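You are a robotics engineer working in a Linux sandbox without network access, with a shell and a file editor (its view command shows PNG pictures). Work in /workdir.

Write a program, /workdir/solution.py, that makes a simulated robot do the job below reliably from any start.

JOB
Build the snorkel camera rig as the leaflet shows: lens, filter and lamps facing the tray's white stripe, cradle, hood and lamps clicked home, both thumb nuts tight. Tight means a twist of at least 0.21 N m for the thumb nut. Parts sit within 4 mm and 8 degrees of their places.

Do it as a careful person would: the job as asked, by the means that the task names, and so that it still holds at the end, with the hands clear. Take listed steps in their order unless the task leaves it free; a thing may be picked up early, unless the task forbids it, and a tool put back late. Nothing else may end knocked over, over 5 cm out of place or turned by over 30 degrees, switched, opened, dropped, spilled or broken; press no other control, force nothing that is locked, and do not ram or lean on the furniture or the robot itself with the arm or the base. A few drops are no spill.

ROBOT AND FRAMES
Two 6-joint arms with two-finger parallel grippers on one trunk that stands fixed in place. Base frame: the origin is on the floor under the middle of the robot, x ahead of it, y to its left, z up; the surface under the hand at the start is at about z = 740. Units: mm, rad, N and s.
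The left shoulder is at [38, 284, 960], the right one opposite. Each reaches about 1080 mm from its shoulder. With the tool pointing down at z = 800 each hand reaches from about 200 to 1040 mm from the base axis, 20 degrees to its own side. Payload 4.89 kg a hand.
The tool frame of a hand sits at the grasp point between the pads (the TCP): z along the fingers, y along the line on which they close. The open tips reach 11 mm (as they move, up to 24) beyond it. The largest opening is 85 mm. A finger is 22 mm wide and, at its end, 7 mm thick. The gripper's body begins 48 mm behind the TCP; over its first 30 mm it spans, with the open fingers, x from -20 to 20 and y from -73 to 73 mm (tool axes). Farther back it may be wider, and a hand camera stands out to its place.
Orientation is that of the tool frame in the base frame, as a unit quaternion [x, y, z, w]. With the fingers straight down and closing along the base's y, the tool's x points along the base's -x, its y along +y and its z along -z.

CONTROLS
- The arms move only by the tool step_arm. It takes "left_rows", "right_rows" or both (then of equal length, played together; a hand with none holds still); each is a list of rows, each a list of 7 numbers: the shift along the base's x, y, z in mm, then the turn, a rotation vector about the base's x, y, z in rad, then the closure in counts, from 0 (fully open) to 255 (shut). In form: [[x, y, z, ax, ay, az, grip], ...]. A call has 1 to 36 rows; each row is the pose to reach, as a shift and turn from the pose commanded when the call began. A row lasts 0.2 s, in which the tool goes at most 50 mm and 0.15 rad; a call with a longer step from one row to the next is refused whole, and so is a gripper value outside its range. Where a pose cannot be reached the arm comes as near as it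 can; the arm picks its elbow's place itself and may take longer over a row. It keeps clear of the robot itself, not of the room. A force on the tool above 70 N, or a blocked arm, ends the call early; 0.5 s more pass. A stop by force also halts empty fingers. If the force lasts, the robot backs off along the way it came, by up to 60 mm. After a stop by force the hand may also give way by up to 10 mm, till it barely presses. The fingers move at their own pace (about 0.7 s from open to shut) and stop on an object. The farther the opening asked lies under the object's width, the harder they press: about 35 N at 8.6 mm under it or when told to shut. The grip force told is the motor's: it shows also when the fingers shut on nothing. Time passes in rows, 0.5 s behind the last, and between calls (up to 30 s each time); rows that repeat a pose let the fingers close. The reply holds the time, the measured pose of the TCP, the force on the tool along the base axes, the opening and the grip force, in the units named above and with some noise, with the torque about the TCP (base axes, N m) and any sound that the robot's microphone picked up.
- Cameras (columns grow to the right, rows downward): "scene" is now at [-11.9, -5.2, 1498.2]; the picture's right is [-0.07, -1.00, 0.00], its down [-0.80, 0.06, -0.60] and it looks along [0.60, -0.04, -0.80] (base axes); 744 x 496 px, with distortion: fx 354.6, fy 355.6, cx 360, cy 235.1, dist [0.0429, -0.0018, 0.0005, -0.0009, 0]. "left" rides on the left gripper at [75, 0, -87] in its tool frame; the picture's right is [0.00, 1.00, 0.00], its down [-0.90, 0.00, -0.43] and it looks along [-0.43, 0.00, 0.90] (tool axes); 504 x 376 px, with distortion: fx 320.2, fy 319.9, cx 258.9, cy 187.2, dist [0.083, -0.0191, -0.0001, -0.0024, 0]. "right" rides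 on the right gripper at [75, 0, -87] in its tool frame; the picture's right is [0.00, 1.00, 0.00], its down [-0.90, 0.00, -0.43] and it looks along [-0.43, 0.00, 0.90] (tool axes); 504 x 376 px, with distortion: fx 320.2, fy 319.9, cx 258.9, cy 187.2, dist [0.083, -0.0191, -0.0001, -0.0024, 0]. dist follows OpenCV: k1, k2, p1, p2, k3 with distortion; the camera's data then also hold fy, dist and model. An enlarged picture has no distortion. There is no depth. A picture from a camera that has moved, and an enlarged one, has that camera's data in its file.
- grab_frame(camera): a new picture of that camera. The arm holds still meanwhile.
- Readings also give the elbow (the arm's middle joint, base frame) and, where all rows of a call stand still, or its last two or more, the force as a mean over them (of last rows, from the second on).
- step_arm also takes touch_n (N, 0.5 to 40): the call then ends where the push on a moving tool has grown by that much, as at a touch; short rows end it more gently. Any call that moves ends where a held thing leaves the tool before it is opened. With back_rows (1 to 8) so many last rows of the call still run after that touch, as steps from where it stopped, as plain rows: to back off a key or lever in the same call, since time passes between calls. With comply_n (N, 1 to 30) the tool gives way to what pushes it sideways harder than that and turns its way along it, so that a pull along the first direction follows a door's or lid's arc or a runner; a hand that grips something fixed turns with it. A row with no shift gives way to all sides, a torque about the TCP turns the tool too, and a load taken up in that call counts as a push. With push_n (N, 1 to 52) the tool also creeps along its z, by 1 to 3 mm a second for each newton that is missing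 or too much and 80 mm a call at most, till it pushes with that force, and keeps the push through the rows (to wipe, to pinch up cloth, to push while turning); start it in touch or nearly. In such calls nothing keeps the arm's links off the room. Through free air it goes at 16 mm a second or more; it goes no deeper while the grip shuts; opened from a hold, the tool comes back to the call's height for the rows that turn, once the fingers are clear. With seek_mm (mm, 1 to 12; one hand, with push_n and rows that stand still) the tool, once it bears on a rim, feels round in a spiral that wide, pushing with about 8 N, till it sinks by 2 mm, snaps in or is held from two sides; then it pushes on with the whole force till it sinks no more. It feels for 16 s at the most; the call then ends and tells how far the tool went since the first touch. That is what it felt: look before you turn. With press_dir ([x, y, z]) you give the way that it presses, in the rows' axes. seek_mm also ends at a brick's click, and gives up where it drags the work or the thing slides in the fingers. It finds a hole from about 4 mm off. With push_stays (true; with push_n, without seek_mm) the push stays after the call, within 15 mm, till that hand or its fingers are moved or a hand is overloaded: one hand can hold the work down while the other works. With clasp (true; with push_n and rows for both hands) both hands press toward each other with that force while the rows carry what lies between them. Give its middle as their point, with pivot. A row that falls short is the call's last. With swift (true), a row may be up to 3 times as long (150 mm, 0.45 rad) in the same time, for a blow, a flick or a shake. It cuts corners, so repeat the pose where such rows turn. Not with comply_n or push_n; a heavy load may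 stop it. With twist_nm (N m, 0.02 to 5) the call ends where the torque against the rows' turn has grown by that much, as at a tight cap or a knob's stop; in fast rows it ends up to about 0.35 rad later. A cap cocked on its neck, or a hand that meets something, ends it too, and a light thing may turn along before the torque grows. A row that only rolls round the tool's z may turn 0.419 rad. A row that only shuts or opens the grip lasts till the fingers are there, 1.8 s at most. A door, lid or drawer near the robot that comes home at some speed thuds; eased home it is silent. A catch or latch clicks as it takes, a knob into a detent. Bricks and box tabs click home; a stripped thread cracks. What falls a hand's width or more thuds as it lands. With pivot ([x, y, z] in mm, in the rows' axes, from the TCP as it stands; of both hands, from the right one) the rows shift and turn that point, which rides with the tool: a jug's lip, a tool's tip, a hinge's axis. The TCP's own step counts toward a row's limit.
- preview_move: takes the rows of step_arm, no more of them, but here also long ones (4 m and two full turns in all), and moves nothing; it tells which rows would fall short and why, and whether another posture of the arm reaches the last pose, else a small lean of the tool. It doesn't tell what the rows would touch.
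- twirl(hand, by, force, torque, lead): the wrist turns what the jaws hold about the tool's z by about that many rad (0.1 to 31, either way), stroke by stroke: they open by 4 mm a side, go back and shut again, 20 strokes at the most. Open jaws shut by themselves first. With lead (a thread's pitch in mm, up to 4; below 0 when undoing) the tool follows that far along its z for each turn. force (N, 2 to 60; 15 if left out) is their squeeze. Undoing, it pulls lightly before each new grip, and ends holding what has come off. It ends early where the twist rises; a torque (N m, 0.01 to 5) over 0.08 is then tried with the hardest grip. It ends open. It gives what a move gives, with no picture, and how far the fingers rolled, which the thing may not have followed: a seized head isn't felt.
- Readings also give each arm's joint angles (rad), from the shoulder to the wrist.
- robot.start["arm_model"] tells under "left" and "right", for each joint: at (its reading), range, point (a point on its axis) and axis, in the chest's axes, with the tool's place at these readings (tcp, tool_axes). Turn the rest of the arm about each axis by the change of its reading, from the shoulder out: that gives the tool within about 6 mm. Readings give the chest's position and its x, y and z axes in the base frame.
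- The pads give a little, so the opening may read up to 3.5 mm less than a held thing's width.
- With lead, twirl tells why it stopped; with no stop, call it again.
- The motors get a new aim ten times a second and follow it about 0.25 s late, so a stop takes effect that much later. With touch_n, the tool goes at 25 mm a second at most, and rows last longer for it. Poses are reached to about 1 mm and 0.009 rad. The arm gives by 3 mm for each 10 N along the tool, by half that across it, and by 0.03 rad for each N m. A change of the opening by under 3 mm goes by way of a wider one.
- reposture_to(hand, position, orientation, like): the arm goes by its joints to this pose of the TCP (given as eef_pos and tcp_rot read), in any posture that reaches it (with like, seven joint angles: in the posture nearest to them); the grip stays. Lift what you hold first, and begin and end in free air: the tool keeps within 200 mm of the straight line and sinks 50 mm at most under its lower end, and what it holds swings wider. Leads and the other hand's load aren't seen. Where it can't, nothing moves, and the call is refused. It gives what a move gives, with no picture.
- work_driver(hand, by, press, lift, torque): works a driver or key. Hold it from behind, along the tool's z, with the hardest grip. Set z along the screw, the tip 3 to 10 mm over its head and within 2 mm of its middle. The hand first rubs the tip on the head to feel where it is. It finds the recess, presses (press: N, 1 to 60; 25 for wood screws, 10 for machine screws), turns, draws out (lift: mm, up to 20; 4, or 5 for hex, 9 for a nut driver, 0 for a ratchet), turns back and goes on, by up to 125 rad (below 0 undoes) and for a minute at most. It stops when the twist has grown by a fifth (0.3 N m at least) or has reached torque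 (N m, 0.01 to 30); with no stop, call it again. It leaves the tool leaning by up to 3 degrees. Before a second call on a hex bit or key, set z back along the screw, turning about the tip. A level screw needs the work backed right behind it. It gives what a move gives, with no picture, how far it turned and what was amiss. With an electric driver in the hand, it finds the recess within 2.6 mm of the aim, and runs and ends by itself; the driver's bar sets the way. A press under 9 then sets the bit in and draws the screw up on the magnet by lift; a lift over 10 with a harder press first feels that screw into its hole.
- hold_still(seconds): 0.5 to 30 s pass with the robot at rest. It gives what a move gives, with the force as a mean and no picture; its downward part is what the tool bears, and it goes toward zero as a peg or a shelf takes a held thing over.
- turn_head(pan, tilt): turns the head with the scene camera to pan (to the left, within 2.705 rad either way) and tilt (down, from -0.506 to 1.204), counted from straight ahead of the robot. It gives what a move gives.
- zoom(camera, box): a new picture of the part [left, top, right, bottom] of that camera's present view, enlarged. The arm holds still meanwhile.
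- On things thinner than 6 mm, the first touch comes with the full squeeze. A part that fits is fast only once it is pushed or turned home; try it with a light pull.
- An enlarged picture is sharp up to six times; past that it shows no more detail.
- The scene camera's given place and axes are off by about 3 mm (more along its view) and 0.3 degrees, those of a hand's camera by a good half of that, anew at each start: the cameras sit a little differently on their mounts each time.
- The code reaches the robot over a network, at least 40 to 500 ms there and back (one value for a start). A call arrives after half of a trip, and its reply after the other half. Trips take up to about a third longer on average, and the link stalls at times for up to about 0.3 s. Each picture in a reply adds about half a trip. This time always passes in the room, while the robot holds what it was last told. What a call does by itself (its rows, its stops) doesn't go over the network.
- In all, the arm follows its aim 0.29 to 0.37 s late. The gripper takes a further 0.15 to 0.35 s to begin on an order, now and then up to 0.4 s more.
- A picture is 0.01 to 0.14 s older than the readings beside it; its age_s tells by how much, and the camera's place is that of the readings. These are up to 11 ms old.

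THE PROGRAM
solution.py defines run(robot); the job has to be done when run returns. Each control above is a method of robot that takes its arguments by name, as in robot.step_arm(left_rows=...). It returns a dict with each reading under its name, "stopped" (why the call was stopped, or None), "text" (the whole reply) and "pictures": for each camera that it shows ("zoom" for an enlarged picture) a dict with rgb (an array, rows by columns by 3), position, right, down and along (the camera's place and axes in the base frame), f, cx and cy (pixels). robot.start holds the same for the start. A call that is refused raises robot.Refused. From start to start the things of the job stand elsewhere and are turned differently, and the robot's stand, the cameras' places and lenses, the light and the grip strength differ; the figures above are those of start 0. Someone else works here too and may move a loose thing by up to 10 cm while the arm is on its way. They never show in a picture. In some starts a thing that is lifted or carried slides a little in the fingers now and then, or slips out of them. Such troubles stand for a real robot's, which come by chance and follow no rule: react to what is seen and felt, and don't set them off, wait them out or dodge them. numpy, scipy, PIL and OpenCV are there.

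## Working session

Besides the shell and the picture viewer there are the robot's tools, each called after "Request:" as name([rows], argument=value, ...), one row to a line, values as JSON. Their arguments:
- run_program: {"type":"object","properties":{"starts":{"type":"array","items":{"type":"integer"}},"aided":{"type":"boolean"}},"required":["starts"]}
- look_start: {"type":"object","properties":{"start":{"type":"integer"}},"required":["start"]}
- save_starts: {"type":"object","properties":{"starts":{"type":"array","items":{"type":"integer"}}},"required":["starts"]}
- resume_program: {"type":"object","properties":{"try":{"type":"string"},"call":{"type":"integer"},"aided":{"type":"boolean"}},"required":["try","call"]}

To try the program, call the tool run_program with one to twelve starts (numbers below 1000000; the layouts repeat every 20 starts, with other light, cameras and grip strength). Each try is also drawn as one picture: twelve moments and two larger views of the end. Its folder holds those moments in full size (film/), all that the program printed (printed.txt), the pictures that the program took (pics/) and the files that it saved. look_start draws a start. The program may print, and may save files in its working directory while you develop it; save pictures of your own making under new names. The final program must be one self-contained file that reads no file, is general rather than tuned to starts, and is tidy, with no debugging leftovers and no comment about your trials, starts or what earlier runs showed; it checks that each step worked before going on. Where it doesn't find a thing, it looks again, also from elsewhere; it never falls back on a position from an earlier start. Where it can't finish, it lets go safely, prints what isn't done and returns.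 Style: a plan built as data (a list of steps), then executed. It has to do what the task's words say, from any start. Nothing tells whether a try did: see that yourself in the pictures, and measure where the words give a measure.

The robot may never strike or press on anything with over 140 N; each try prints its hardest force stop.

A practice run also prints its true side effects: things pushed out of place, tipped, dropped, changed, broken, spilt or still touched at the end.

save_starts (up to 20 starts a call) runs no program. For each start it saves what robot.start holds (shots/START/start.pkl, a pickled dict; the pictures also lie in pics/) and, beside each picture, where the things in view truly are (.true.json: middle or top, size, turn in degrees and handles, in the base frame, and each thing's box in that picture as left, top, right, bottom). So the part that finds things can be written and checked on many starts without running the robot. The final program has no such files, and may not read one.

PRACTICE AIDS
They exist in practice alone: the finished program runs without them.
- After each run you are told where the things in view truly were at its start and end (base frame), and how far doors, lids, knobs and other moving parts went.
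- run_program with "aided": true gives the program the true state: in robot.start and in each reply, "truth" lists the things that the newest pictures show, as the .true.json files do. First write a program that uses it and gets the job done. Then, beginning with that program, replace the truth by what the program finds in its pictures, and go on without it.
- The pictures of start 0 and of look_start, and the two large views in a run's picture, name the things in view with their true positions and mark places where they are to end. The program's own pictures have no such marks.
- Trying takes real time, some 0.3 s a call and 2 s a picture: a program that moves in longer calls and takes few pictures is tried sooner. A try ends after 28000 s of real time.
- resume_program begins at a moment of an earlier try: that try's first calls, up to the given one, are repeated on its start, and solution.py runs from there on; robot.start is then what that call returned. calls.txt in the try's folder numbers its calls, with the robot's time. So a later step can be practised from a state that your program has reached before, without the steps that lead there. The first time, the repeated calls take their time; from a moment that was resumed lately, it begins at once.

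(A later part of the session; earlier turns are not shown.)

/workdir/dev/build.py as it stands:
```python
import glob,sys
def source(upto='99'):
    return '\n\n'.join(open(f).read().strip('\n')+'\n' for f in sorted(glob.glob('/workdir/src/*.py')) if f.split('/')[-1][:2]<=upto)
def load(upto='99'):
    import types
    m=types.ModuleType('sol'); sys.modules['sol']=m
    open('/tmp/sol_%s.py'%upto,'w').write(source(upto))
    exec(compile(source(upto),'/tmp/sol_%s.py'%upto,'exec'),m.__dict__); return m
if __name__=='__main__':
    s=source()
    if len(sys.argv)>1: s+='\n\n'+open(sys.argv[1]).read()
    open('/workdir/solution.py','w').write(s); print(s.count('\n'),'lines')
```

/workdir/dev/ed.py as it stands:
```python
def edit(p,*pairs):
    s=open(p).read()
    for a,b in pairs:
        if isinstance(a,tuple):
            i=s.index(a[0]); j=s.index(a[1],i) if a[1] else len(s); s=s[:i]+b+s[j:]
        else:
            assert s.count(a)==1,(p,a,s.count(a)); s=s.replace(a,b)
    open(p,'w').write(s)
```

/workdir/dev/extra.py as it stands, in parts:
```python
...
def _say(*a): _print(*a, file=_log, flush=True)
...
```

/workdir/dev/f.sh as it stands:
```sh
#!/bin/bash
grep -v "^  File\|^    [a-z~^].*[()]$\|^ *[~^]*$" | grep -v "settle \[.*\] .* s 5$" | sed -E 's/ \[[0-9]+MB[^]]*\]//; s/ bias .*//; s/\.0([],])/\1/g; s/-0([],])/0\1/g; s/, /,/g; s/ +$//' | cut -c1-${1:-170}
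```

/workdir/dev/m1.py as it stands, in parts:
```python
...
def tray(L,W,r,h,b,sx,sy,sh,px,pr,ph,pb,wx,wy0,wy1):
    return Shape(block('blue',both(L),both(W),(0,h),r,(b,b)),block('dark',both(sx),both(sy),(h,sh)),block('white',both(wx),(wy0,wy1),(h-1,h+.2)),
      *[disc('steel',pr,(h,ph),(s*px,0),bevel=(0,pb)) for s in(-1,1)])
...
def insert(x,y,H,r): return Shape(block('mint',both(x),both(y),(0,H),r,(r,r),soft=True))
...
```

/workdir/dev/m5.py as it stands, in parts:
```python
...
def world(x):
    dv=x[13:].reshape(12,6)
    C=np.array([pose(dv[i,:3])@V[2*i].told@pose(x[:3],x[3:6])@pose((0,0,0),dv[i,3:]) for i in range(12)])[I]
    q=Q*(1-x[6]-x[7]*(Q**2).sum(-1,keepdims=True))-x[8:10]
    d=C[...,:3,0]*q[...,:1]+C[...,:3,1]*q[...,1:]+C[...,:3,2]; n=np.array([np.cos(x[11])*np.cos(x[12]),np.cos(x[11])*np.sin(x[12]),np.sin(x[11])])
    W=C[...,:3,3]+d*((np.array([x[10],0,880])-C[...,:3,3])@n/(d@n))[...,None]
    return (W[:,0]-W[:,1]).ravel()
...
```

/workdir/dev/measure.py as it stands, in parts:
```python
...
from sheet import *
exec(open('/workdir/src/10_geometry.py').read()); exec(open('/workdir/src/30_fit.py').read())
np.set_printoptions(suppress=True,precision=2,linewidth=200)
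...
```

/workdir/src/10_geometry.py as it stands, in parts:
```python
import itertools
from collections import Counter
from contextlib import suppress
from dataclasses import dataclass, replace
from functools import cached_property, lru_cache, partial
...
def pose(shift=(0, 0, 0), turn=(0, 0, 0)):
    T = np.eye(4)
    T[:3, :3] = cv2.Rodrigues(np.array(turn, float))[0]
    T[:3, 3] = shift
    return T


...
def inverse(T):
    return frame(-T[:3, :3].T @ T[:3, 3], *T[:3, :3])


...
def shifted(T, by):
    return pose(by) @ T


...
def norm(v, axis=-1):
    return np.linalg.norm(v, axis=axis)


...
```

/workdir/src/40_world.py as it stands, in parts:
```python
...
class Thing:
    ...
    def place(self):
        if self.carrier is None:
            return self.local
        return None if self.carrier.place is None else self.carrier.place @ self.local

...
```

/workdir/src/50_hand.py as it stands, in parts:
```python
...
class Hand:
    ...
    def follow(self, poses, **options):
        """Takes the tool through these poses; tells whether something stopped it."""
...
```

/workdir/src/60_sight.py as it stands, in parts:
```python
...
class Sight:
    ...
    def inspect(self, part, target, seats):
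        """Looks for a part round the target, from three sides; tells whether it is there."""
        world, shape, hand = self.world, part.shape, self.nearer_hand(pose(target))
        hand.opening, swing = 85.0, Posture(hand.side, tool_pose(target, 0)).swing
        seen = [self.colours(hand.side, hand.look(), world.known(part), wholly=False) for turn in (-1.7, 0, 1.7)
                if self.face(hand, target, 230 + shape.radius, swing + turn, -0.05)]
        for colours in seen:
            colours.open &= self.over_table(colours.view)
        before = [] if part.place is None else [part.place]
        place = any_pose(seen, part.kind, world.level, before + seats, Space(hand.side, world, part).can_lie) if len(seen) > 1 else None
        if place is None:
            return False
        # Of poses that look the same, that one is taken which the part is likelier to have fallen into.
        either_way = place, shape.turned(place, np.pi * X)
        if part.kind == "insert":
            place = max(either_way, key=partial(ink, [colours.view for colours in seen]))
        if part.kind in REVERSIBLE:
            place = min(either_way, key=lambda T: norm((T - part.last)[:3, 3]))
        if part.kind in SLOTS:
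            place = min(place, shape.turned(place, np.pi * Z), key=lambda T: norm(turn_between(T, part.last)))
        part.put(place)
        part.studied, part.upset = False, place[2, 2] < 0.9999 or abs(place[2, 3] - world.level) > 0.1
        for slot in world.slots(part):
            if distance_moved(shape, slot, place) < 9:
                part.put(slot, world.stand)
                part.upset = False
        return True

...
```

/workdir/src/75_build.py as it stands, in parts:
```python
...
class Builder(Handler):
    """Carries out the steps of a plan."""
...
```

```bash
cd /workdir && export OMP_NUM_THREADS=1 OPENBLAS_NUM_THREADS=1 && cat > /tmp/e1.py <<'EOF'
import sys; sys.path.insert(0,'dev')
from ed import edit
edit('src/10_geometry.py',('import itertools\n','import itertools\nimport re\n'),('import dataclass, replace','import dataclass, field, replace'))
edit('src/60_sight.py',('norm((T - part.last)[:3, 3]))','norm((T - part.last)[:2, 3]) - 10 * T[:3, 2] @ part.last[:3, 2])'))
EOF
python /tmp/e1.py; cat > dev/pop_t.py <<'EOF'
# experiment: undo clicks on purpose just before letting go
_let_go = Builder.let_go
def _let_go2(self, hand, place, carrier=None):
    part = hand.held
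    if carrier is self.world.tray and part.kind in ('lamp', 'filter', 'hood', 'camera'):
        start = hand.place; rng = np.random.default_rng(int(abs(start[0, 3]) * 100)); y = self.world.tray.place[:3, 1] * rng.choice([-1, -1, 1])
        for k in range(1, 5):
            if not self.link.undone:
                if part.kind == 'lamp': hand.follow([shifted(start, k * Z)] * 2)
                else:
                    A = pose(self.world.tray.place[:3, 3] + 24 * Z); hand.follow([shifted(A @ pose(turn=np.cross(Z, y) * 0.025 * k) @ inverse(A) @ start, -2 * Z)] * 2)
        _say('=== forced', part.kind, self.link.undone, k)
        if part.kind != 'lamp': hand.follow([shifted(start, 1.0 * Z)] * 2)
    _let_go(self, hand, place, carrier)
Builder.let_go = _let_go2
EOF
python dev/fake.py "[0]" q | tail -2 && python dev/mkdrop.py "{}" 1 pop_t
```

```text
0  | sim 940 s, 307 calls, cpu 18 s
```

Request:
run_program(starts=[120,123,126,128], aided=true)

```text
start 120: the program ran to its end; ended at 1318 s after 477 calls; force stops 0; side effects: none; picture: runs/034_start120/film.png
truly, at the start (base frame, mm): camera tray middle [569.0, 10.0, 822.0], turned -90.0 degrees; snorkel camera middle [882.0, 264.0, 761.0], turned -18.0 degrees; anti-fog insert middle [663.0, 387.0, 766.0], turned -107.0 degrees; dive filter middle [626.0, 398.0, 775.0], turned -107.0 degrees; bridge bar middle [691.0, -87.0, 745.0], turned -88.0 degrees; trim weight middle [416.0, -406.0, 746.0], turned -162.0 degrees; hand grip middle [772.0, -408.0, 776.0], turned 144.0 degrees; foam float middle [484.0, -263.0, 754.0], turned -165.0 degrees; trim weight middle [359.0, -12.0, 746.0], turned 68.0 degrees; hand grip middle [546.0, -232.0, 776.0], turned -2.0 degrees; foam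 float middle [696.0, -317.0, 754.0], turned 93.0 degrees; housing cradle middle [621.0, 223.0, 752.0], turned -148.0 degrees; housing hood middle [435.0, 108.0, 771.0], turned -44.0 degrees; thumb nut middle [461.0, -189.0, 747.0], turned -73.0 degrees; dive lamp middle [751.0, -238.0, 761.0], turned 163.0 degrees; thumb nut middle [613.0, -257.0, 747.0], turned 23.0 degrees
truly, at the end (base frame, mm): camera tray middle [569.0, 10.0, 822.0], turned -90.0 degrees; snorkel camera middle [570.0, 16.0, 785.0], turned -90.0 degrees; anti-fog insert middle [570.0, -22.0, 784.0], turned -90.0 degrees; dive filter middle [543.0, 16.0, 799.0], turned -90.0 degrees; bridge bar middle [570.0, 11.0, 843.0], turned -90.0 degrees; trim weight middle [568.0, 128.0, 760.0], turned -100.0 degrees; hand grip middle [568.0, 128.0, 802.0], turned -156.0 degrees; foam float middle [568.0, 128.0, 862.0], turned 151.0 degrees; trim weight middle [570.0, -108.0, 760.0], turned -37.0 degrees; hand grip middle [569.0, -108.0, 802.0], turned -12.0 degrees; foam float middle [570.0, -108.0, 862.0], turned 168.0 degrees; housing cradle middle [569.0, 10.0, 766.0], turned -90.0 degrees; housing hood middle [565.0, 10.0, 795.0], turned -90.0 degrees; thumb nut middle [569.0, 128.0, 883.0], turned -73.0 degrees; dive lamp middle [567.0, 128.0, 917.0], turned -90.0 degrees; thumb nut middle [570.0, -108.0, 883.0], turned 14.0 degrees

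start 123: the program ran to its end; ended at 1264 s after 483 calls; force stops 0; side effects: none; picture: runs/034_start123/film.png
truly, at the start (base frame, mm): camera tray middle [651.0, -140.0, 822.0], turned 10.0 degrees; snorkel camera middle [705.0, 13.0, 761.0], turned -88.0 degrees; anti-fog insert middle [738.0, 220.0, 766.0], turned -67.0 degrees; dive filter middle [703.0, 205.0, 775.0], turned -67.0 degrees; bridge bar middle [430.0, 24.0, 745.0], turned -96.0 degrees; trim weight middle [653.0, -341.0, 746.0], turned -87.0 degrees; hand grip middle [587.0, -317.0, 776.0], turned -112.0 degrees; foam float middle [811.0, -364.0, 754.0], turned 137.0 degrees; trim weight middle [727.0, -410.0, 746.0], turned 172.0 degrees; hand grip middle [837.0, -440.0, 776.0], turned 103.0 degrees; foam float middle [777.0, 8.0, 754.0], turned 170.0 degrees; housing cradle middle [531.0, -10.0, 752.0], turned -154.0 degrees; housing hood middle [453.0, 347.0, 771.0], turned 169.0 degrees; thumb nut middle [685.0, -261.0, 747.0], turned 34.0 degrees; dive lamp middle [594.0, -414.0, 761.0], turned 97.0 degrees; thumb nut middle [417.0, -341.0, 747.0], turned 5.0 degrees
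truly, at the end (base frame, mm): camera tray middle [651.0, -138.0, 822.0], turned 10.0 degrees; snorkel camera middle [645.0, -138.0, 785.0], turned 10.0 degrees; anti-fog insert middle [683.0, -132.0, 784.0], turned 10.0 degrees; dive filter middle [648.0, -165.0, 799.0], turned 11.0 degrees; bridge bar middle [650.0, -138.0, 843.0], turned -170.0 degrees; trim weight middle [767.0, -117.0, 760.0], turned 131.0 degrees; hand grip middle [534.0, -158.0, 802.0], turned -118.0 degrees; foam float middle [767.0, -118.0, 862.0], turned 148.0 degrees; trim weight middle [534.0, -158.0, 760.0], turned 123.0 degrees; hand grip middle [767.0, -118.0, 802.0], turned 155.0 degrees; foam float middle [534.0, -158.0, 862.0], turned -180.0 degrees; housing cradle middle [651.0, -138.0, 766.0], turned 10.0 degrees; housing hood middle [651.0, -142.0, 795.0], turned 10.0 degrees; thumb nut middle [767.0, -118.0, 883.0], turned 24.0 degrees; dive lamp middle [767.0, -120.0, 917.0], turned 8.0 degrees; thumb nut middle [534.0, -158.0, 883.0], turned 7.0 degrees

start 126: the program ran to its end; ended at 1128 s after 468 calls; force stops 0; side effects: none; picture: runs/034_start126/film.png
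truly, at the start (base frame, mm): camera tray middle [669.0, 10.0, 822.0], turned -90.0 degrees; snorkel camera middle [477.0, 14.0, 761.0], turned -169.0 degrees; anti-fog insert middle [753.0, 374.0, 766.0], turned -91.0 degrees; dive filter middle [714.0, 375.0, 775.0], turned -91.0 degrees; bridge bar middle [842.0, 91.0, 745.0], turned -91.0 degrees; trim weight middle [575.0, -75.0, 746.0], turned -116.0 degrees; hand grip middle [773.0, -27.0, 776.0], turned -81.0 degrees; foam float middle [446.0, -69.0, 754.0], turned 68.0 degrees; trim weight middle [736.0, -385.0, 746.0], turned 38.0 degrees; hand grip middle [732.0, -176.0, 776.0], turned -164.0 degrees; foam float middle [903.0, -306.0, 754.0], turned 22.0 degrees; housing cradle middle [451.0, 217.0, 752.0], turned -30.0 degrees; housing hood middle [926.0, 298.0, 771.0], turned -142.0 degrees; thumb nut middle [734.0, -242.0, 747.0], turned 147.0 degrees; dive lamp middle [942.0, -424.0, 761.0], turned -6.0 degrees; thumb nut middle [615.0, -312.0, 747.0], turned 38.0 degrees
truly, at the end (base frame, mm): camera tray middle [668.0, 10.0, 822.0], turned -90.0 degrees; snorkel camera middle [668.0, 16.0, 785.0], turned -90.0 degrees; anti-fog insert middle [668.0, -22.0, 784.0], turned -90.0 degrees; dive filter middle [642.0, 16.0, 799.0], turned -89.0 degrees; bridge bar middle [669.0, 10.0, 843.0], turned -90.0 degrees; trim weight middle [668.0, 128.0, 760.0], turned -129.0 degrees; hand grip middle [668.0, 128.0, 802.0], turned -126.0 degrees; foam float middle [668.0, 128.0, 862.0], turned 23.0 degrees; trim weight middle [669.0, -109.0, 760.0], turned 52.0 degrees; hand grip middle [668.0, -108.0, 802.0], turned 168.0 degrees; foam float middle [669.0, -109.0, 862.0], turned 68.0 degrees; housing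 cradle middle [668.0, 10.0, 766.0], turned -90.0 degrees; housing hood middle [664.0, 10.0, 795.0], turned -89.0 degrees; thumb nut middle [669.0, -108.0, 883.0], turned 139.0 degrees; dive lamp middle [667.0, -108.0, 917.0], turned -90.0 degrees; thumb nut middle [667.0, 128.0, 883.0], turned 44.0 degrees

start 128: the program ran to its end; ended at 1282 s after 502 calls; force stops 0; side effects: none; picture: runs/034_start128/film.png
truly, at the start (base frame, mm): camera tray middle [719.0, 60.0, 822.0], turned -90.0 degrees; snorkel camera middle [678.0, 288.0, 761.0], turned 102.0 degrees; anti-fog insert middle [718.0, 384.0, 766.0], turned -101.0 degrees; dive filter middle [681.0, 391.0, 775.0], turned -101.0 degrees; bridge bar middle [844.0, 124.0, 745.0], turned -90.0 degrees; trim weight middle [675.0, -140.0, 746.0], turned -103.0 degrees; hand grip middle [873.0, -332.0, 776.0], turned -179.0 degrees; foam float middle [816.0, -419.0, 754.0], turned 40.0 degrees; trim weight middle [616.0, -21.0, 746.0], turned -113.0 degrees; hand grip middle [762.0, -247.0, 776.0], turned 122.0 degrees; foam float middle [512.0, -18.0, 754.0], turned -174.0 degrees; housing cradle middle [552.0, 131.0, 752.0], turned -8.0 degrees; housing hood middle [740.0, 516.0, 771.0], turned 148.0 degrees; thumb nut middle [949.0, -218.0, 747.0], turned 43.0 degrees; dive lamp middle [834.0, -239.0, 761.0], turned 95.0 degrees; thumb nut middle [765.0, -154.0, 747.0], turned -32.0 degrees
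truly, at the end (base frame, mm): camera tray middle [718.0, 60.0, 822.0], turned -90.0 degrees; snorkel camera middle [719.0, 65.0, 785.0], turned -91.0 degrees; anti-fog insert middle [719.0, 28.0, 784.0], turned -90.0 degrees; dive filter middle [693.0, 65.0, 799.0], turned -90.0 degrees; bridge bar middle [718.0, 60.0, 843.0], turned -90.0 degrees; trim weight middle [718.0, -59.0, 760.0], turned -130.0 degrees; hand grip middle [719.0, 178.0, 802.0], turned -146.0 degrees; foam float middle [718.0, -58.0, 862.0], turned 144.0 degrees; trim weight middle [719.0, 178.0, 760.0], turned -52.0 degrees; hand grip middle [719.0, -58.0, 802.0], turned 123.0 degrees; foam float middle [719.0, 178.0, 862.0], turned 126.0 degrees; housing cradle middle [718.0, 60.0, 766.0], turned -90.0 degrees; housing hood middle [715.0, 60.0, 795.0], turned -90.0 degrees; thumb nut middle [718.0, -58.0, 883.0], turned 34.0 degrees; dive lamp middle [716.0, -58.0, 917.0], turned -91.0 degrees; thumb nut middle [719.0, 178.0, 883.0], turned -56.0 degrees
```

```bash
cd /workdir; cat dev/f.sh; for r in 120 123; do echo "--- $r"; grep -E "^  [0-9]+ [0-9]+s|^===" runs/034_start$r/log.txt | grep -E "===|heard|push_n': (8|14|20)" | sed -E 's/stopped in row.*measured one//; s/the (left|right) tool went since the first touch/went/; s/\.0([],])/\1/g' | cut -c1-170; done; for r in 126 128; do echo "--- $r"; grep -E "===|heard|push_n': (8|14|20)" runs/034_start$r/log.txt | sed -E "s/^  ([0-9]+) .* w [0-9.]+ ([a-z]*)(@[^]]*\])?/\1 \2/; s/stopped in row.*measured one//" | tr -d "{}'" | tr -s ' ' | tr '\n' ';'; echo; done
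```

```text
#!/bin/bash
grep -v "^  File\|^    [a-z~^].*[()]$\|^ *[~^]*$" | grep -v "settle \[.*\] .* s 5$" | sed -E 's/ \[[0-9]+MB[^]]*\]//; s/ bias .*//; s/\.0([],])/\1/g; s/-0([],])/0\1/g; s/, /,/g; s/ +$//' | cut -c1-${1:-170}
--- 120
  43 99s l n6 [569.1, 10.5, 788.8] F [-1, 0, -8] w 39.9 cradle@[0.7, -0.02, 14.65] {'touch_n': 5} TOUCH {'heard': 'snap'}
  44 102s l n10 [569.4, 10, 788.6] F [-5, 3, 7] w 39.9 cradle@[1.15, 0.43, 14.44] {'push_n': 8}  
=== forced camera 0 4
  120 247s l n9 [569.7, 16.2, 813.5] F [-1, -1, -1] w 47.4 hood@[-0.43, -0.6, 24.06] {'touch_n': 5} TOUCH {'heard': 'snap'}
  121 250s l n10 [569.6, 16.2, 813.5] F [-2, 1, 7] w 47.4 hood@[-0.29, -0.56, 24.08] {'push_n': 8}  
=== forced hood 0 4
=== forced filter 0 4
  434 1231s l n9 [569.8, -108.1, 942] F [-0, -1, -2] w 36.1 lamp@[117.9, 0.57, 155.46] {'touch_n': 5} TOUCH {'heard': 'snap'}
  435 1234s l n10 [569.8, -108.1, 942] F [1, 1, 6] w 36.1 lamp@[117.9, 0.57, 155.46] {'push_n': 8}  
  439 1240s l n2 [569.6, -108.2, 948.2] F [0, -0, -1] w 36.1 lamp@[118.1, 0.36, 161.66]   {'heard': 'pop'}
=== forced lamp 1 4
  442 1248s l n10 [569.4, -108.3, 946.9] F [-1, 0, 8] w 36.1  {'push_n': 8}  {'heard': 'snap'}
  464 1293s r n8 [569.2, 128, 941.8] F [0, 3, -1] w 36.1 lamp@[-118.75, -0.3, 154.85] {'touch_n': 5} TOUCH {'heard': 'snap'}
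  465 1296s r n10 [569.2, 128, 941.8] F [-1, 0, 8] w 36.1 lamp@[-118.75, -0.3, 154.85] {'push_n': 8}  
  469 1302s r n2 [569.6, 127.9, 947.8] F [-0, -1, 0] w 36.1 lamp@[-118.74, 0.1, 160.85]   {'heard': 'pop'}
=== forced lamp 1 4
  472 1308s r n10 [569.3, 128, 946.8] F [-1, -2, 8] w 35.9  {'push_n': 8}  {'heard': 'snap'}
--- 123
  42 90s l n7 [650.7, -140, 789] F [-1, 2, -0] w 40.0 cradle@[0.18, 0.43, 13.75] {'touch_n': 5} TOUCH {'heard': 'snap'}
  43 93s l n10 [650.7, -140, 789] F [-3, 5, 8] w 40.0 cradle@[0.18, 0.43, 13.75] {'push_n': 8}  
=== forced camera 0 4
  119 242s r n11 [644.4, -141, 815.4] F [-3, -3, -1] w 47.6 hood@[-0.04, 0.5, 23.25] {'touch_n': 5} TOUCH {'heard': 'snap'}
  120 245s r n10 [644.4, -141, 815.4] F [-2, -1, 7] w 47.6 hood@[-0.04, 0.5, 23.25] {'push_n': 8}  
=== forced hood 0 4
=== forced filter 0 4
  440 1181s r n8 [767, -117.5, 943.6] F [2, 2, -3] w 36.2 lamp@[118.85, -1, 153.74] {'touch_n': 5} TOUCH {'heard': 'snap'}
  441 1184s r n10 [767, -117.5, 943.6] F [-3, -0, 9] w 36.2 lamp@[118.85, -1, 153.74] {'push_n': 8}  
  445 1188s r n2 [766.9, -117.6, 948.4] F [-0, 0, -1] w 36.2 lamp@[118.6, -1.07, 158.54]   {'heard': 'pop'}
=== forced lamp 1 4
  448 1195s r n10 [767, -117.6, 947.4] F [-1, -0, 8] w 36.3  {'push_n': 8}  {'heard': 'snap'}
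  470 1239s l n8 [534.5, -158, 942.6] F [-0, -0, 0] w 36.1 lamp@[-117.71, -0.32, 154.79] {'touch_n': 5} TOUCH {'heard': 'snap'}
  471 1242s l n10 [534.5, -158, 942.6] F [-1, 1, 6] w 36.1 lamp@[-117.71, -0.32, 154.79] {'push_n': 8}  
  475 1247s l n2 [534.6, -158.4, 949] F [-0, 1, 0] w 36.1 lamp@[-117.82, -0.72, 161.19]   {'heard': 'pop'}
=== forced lamp 1 4
  478 1254s l n10 [534.3, -158, 947.5] F [-2, 1, 8] w 36.1  {'push_n': 8}  {'heard': 'snap'}
--- 126
41 cradle touch_n: 5 TOUCH heard: snap;42 cradle push_n: 8 ;=== forced camera 0 4;116 hood touch_n: 5 TOUCH heard: snap;117 hood push_n: 8 ;=== forced hood 0 4;=== forced filter 0 4;426 lamp touch_n: 5 TOUCH heard: snap;427 lamp push_n: 8 ;431 lamp heard: pop;=== forced lamp 1 4;434 push_n: 8 heard: snap;455 lamp touch_n: 5 TOUCH heard: snap;456 lamp push_n: 8 ;460 lamp heard: pop;=== forced lamp 1 4;463 push_n: 8 heard: snap;
--- 128
41 cradle touch_n: 5 TOUCH heard: snap;42 cradle push_n: 8 ;=== forced camera 0 4;127 hood push_n: 6, seek_mm: 2.5 the left tool went since the first touch: [-1.8, 0.4, -13.8], heard: snap;128 hood push_n: 8 ;=== forced hood 0 4;=== forced filter 0 4;459 lamp touch_n: 5 TOUCH heard: snap;460 lamp push_n: 8 ;463 lamp heard: pop;=== forced lamp 1 4;466 push_n: 8 heard: snap;489 lamp touch_n: 5 TOUCH heard: snap;490 lamp push_n: 8 ;494 lamp heard: pop;=== forced lamp 1 4;497 push_n: 8 heard: snap;
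```

```bash
cd /workdir; cp -r src dev/src_034; python dev/build.py dev/extra.py
```

```text
2219 lines
```

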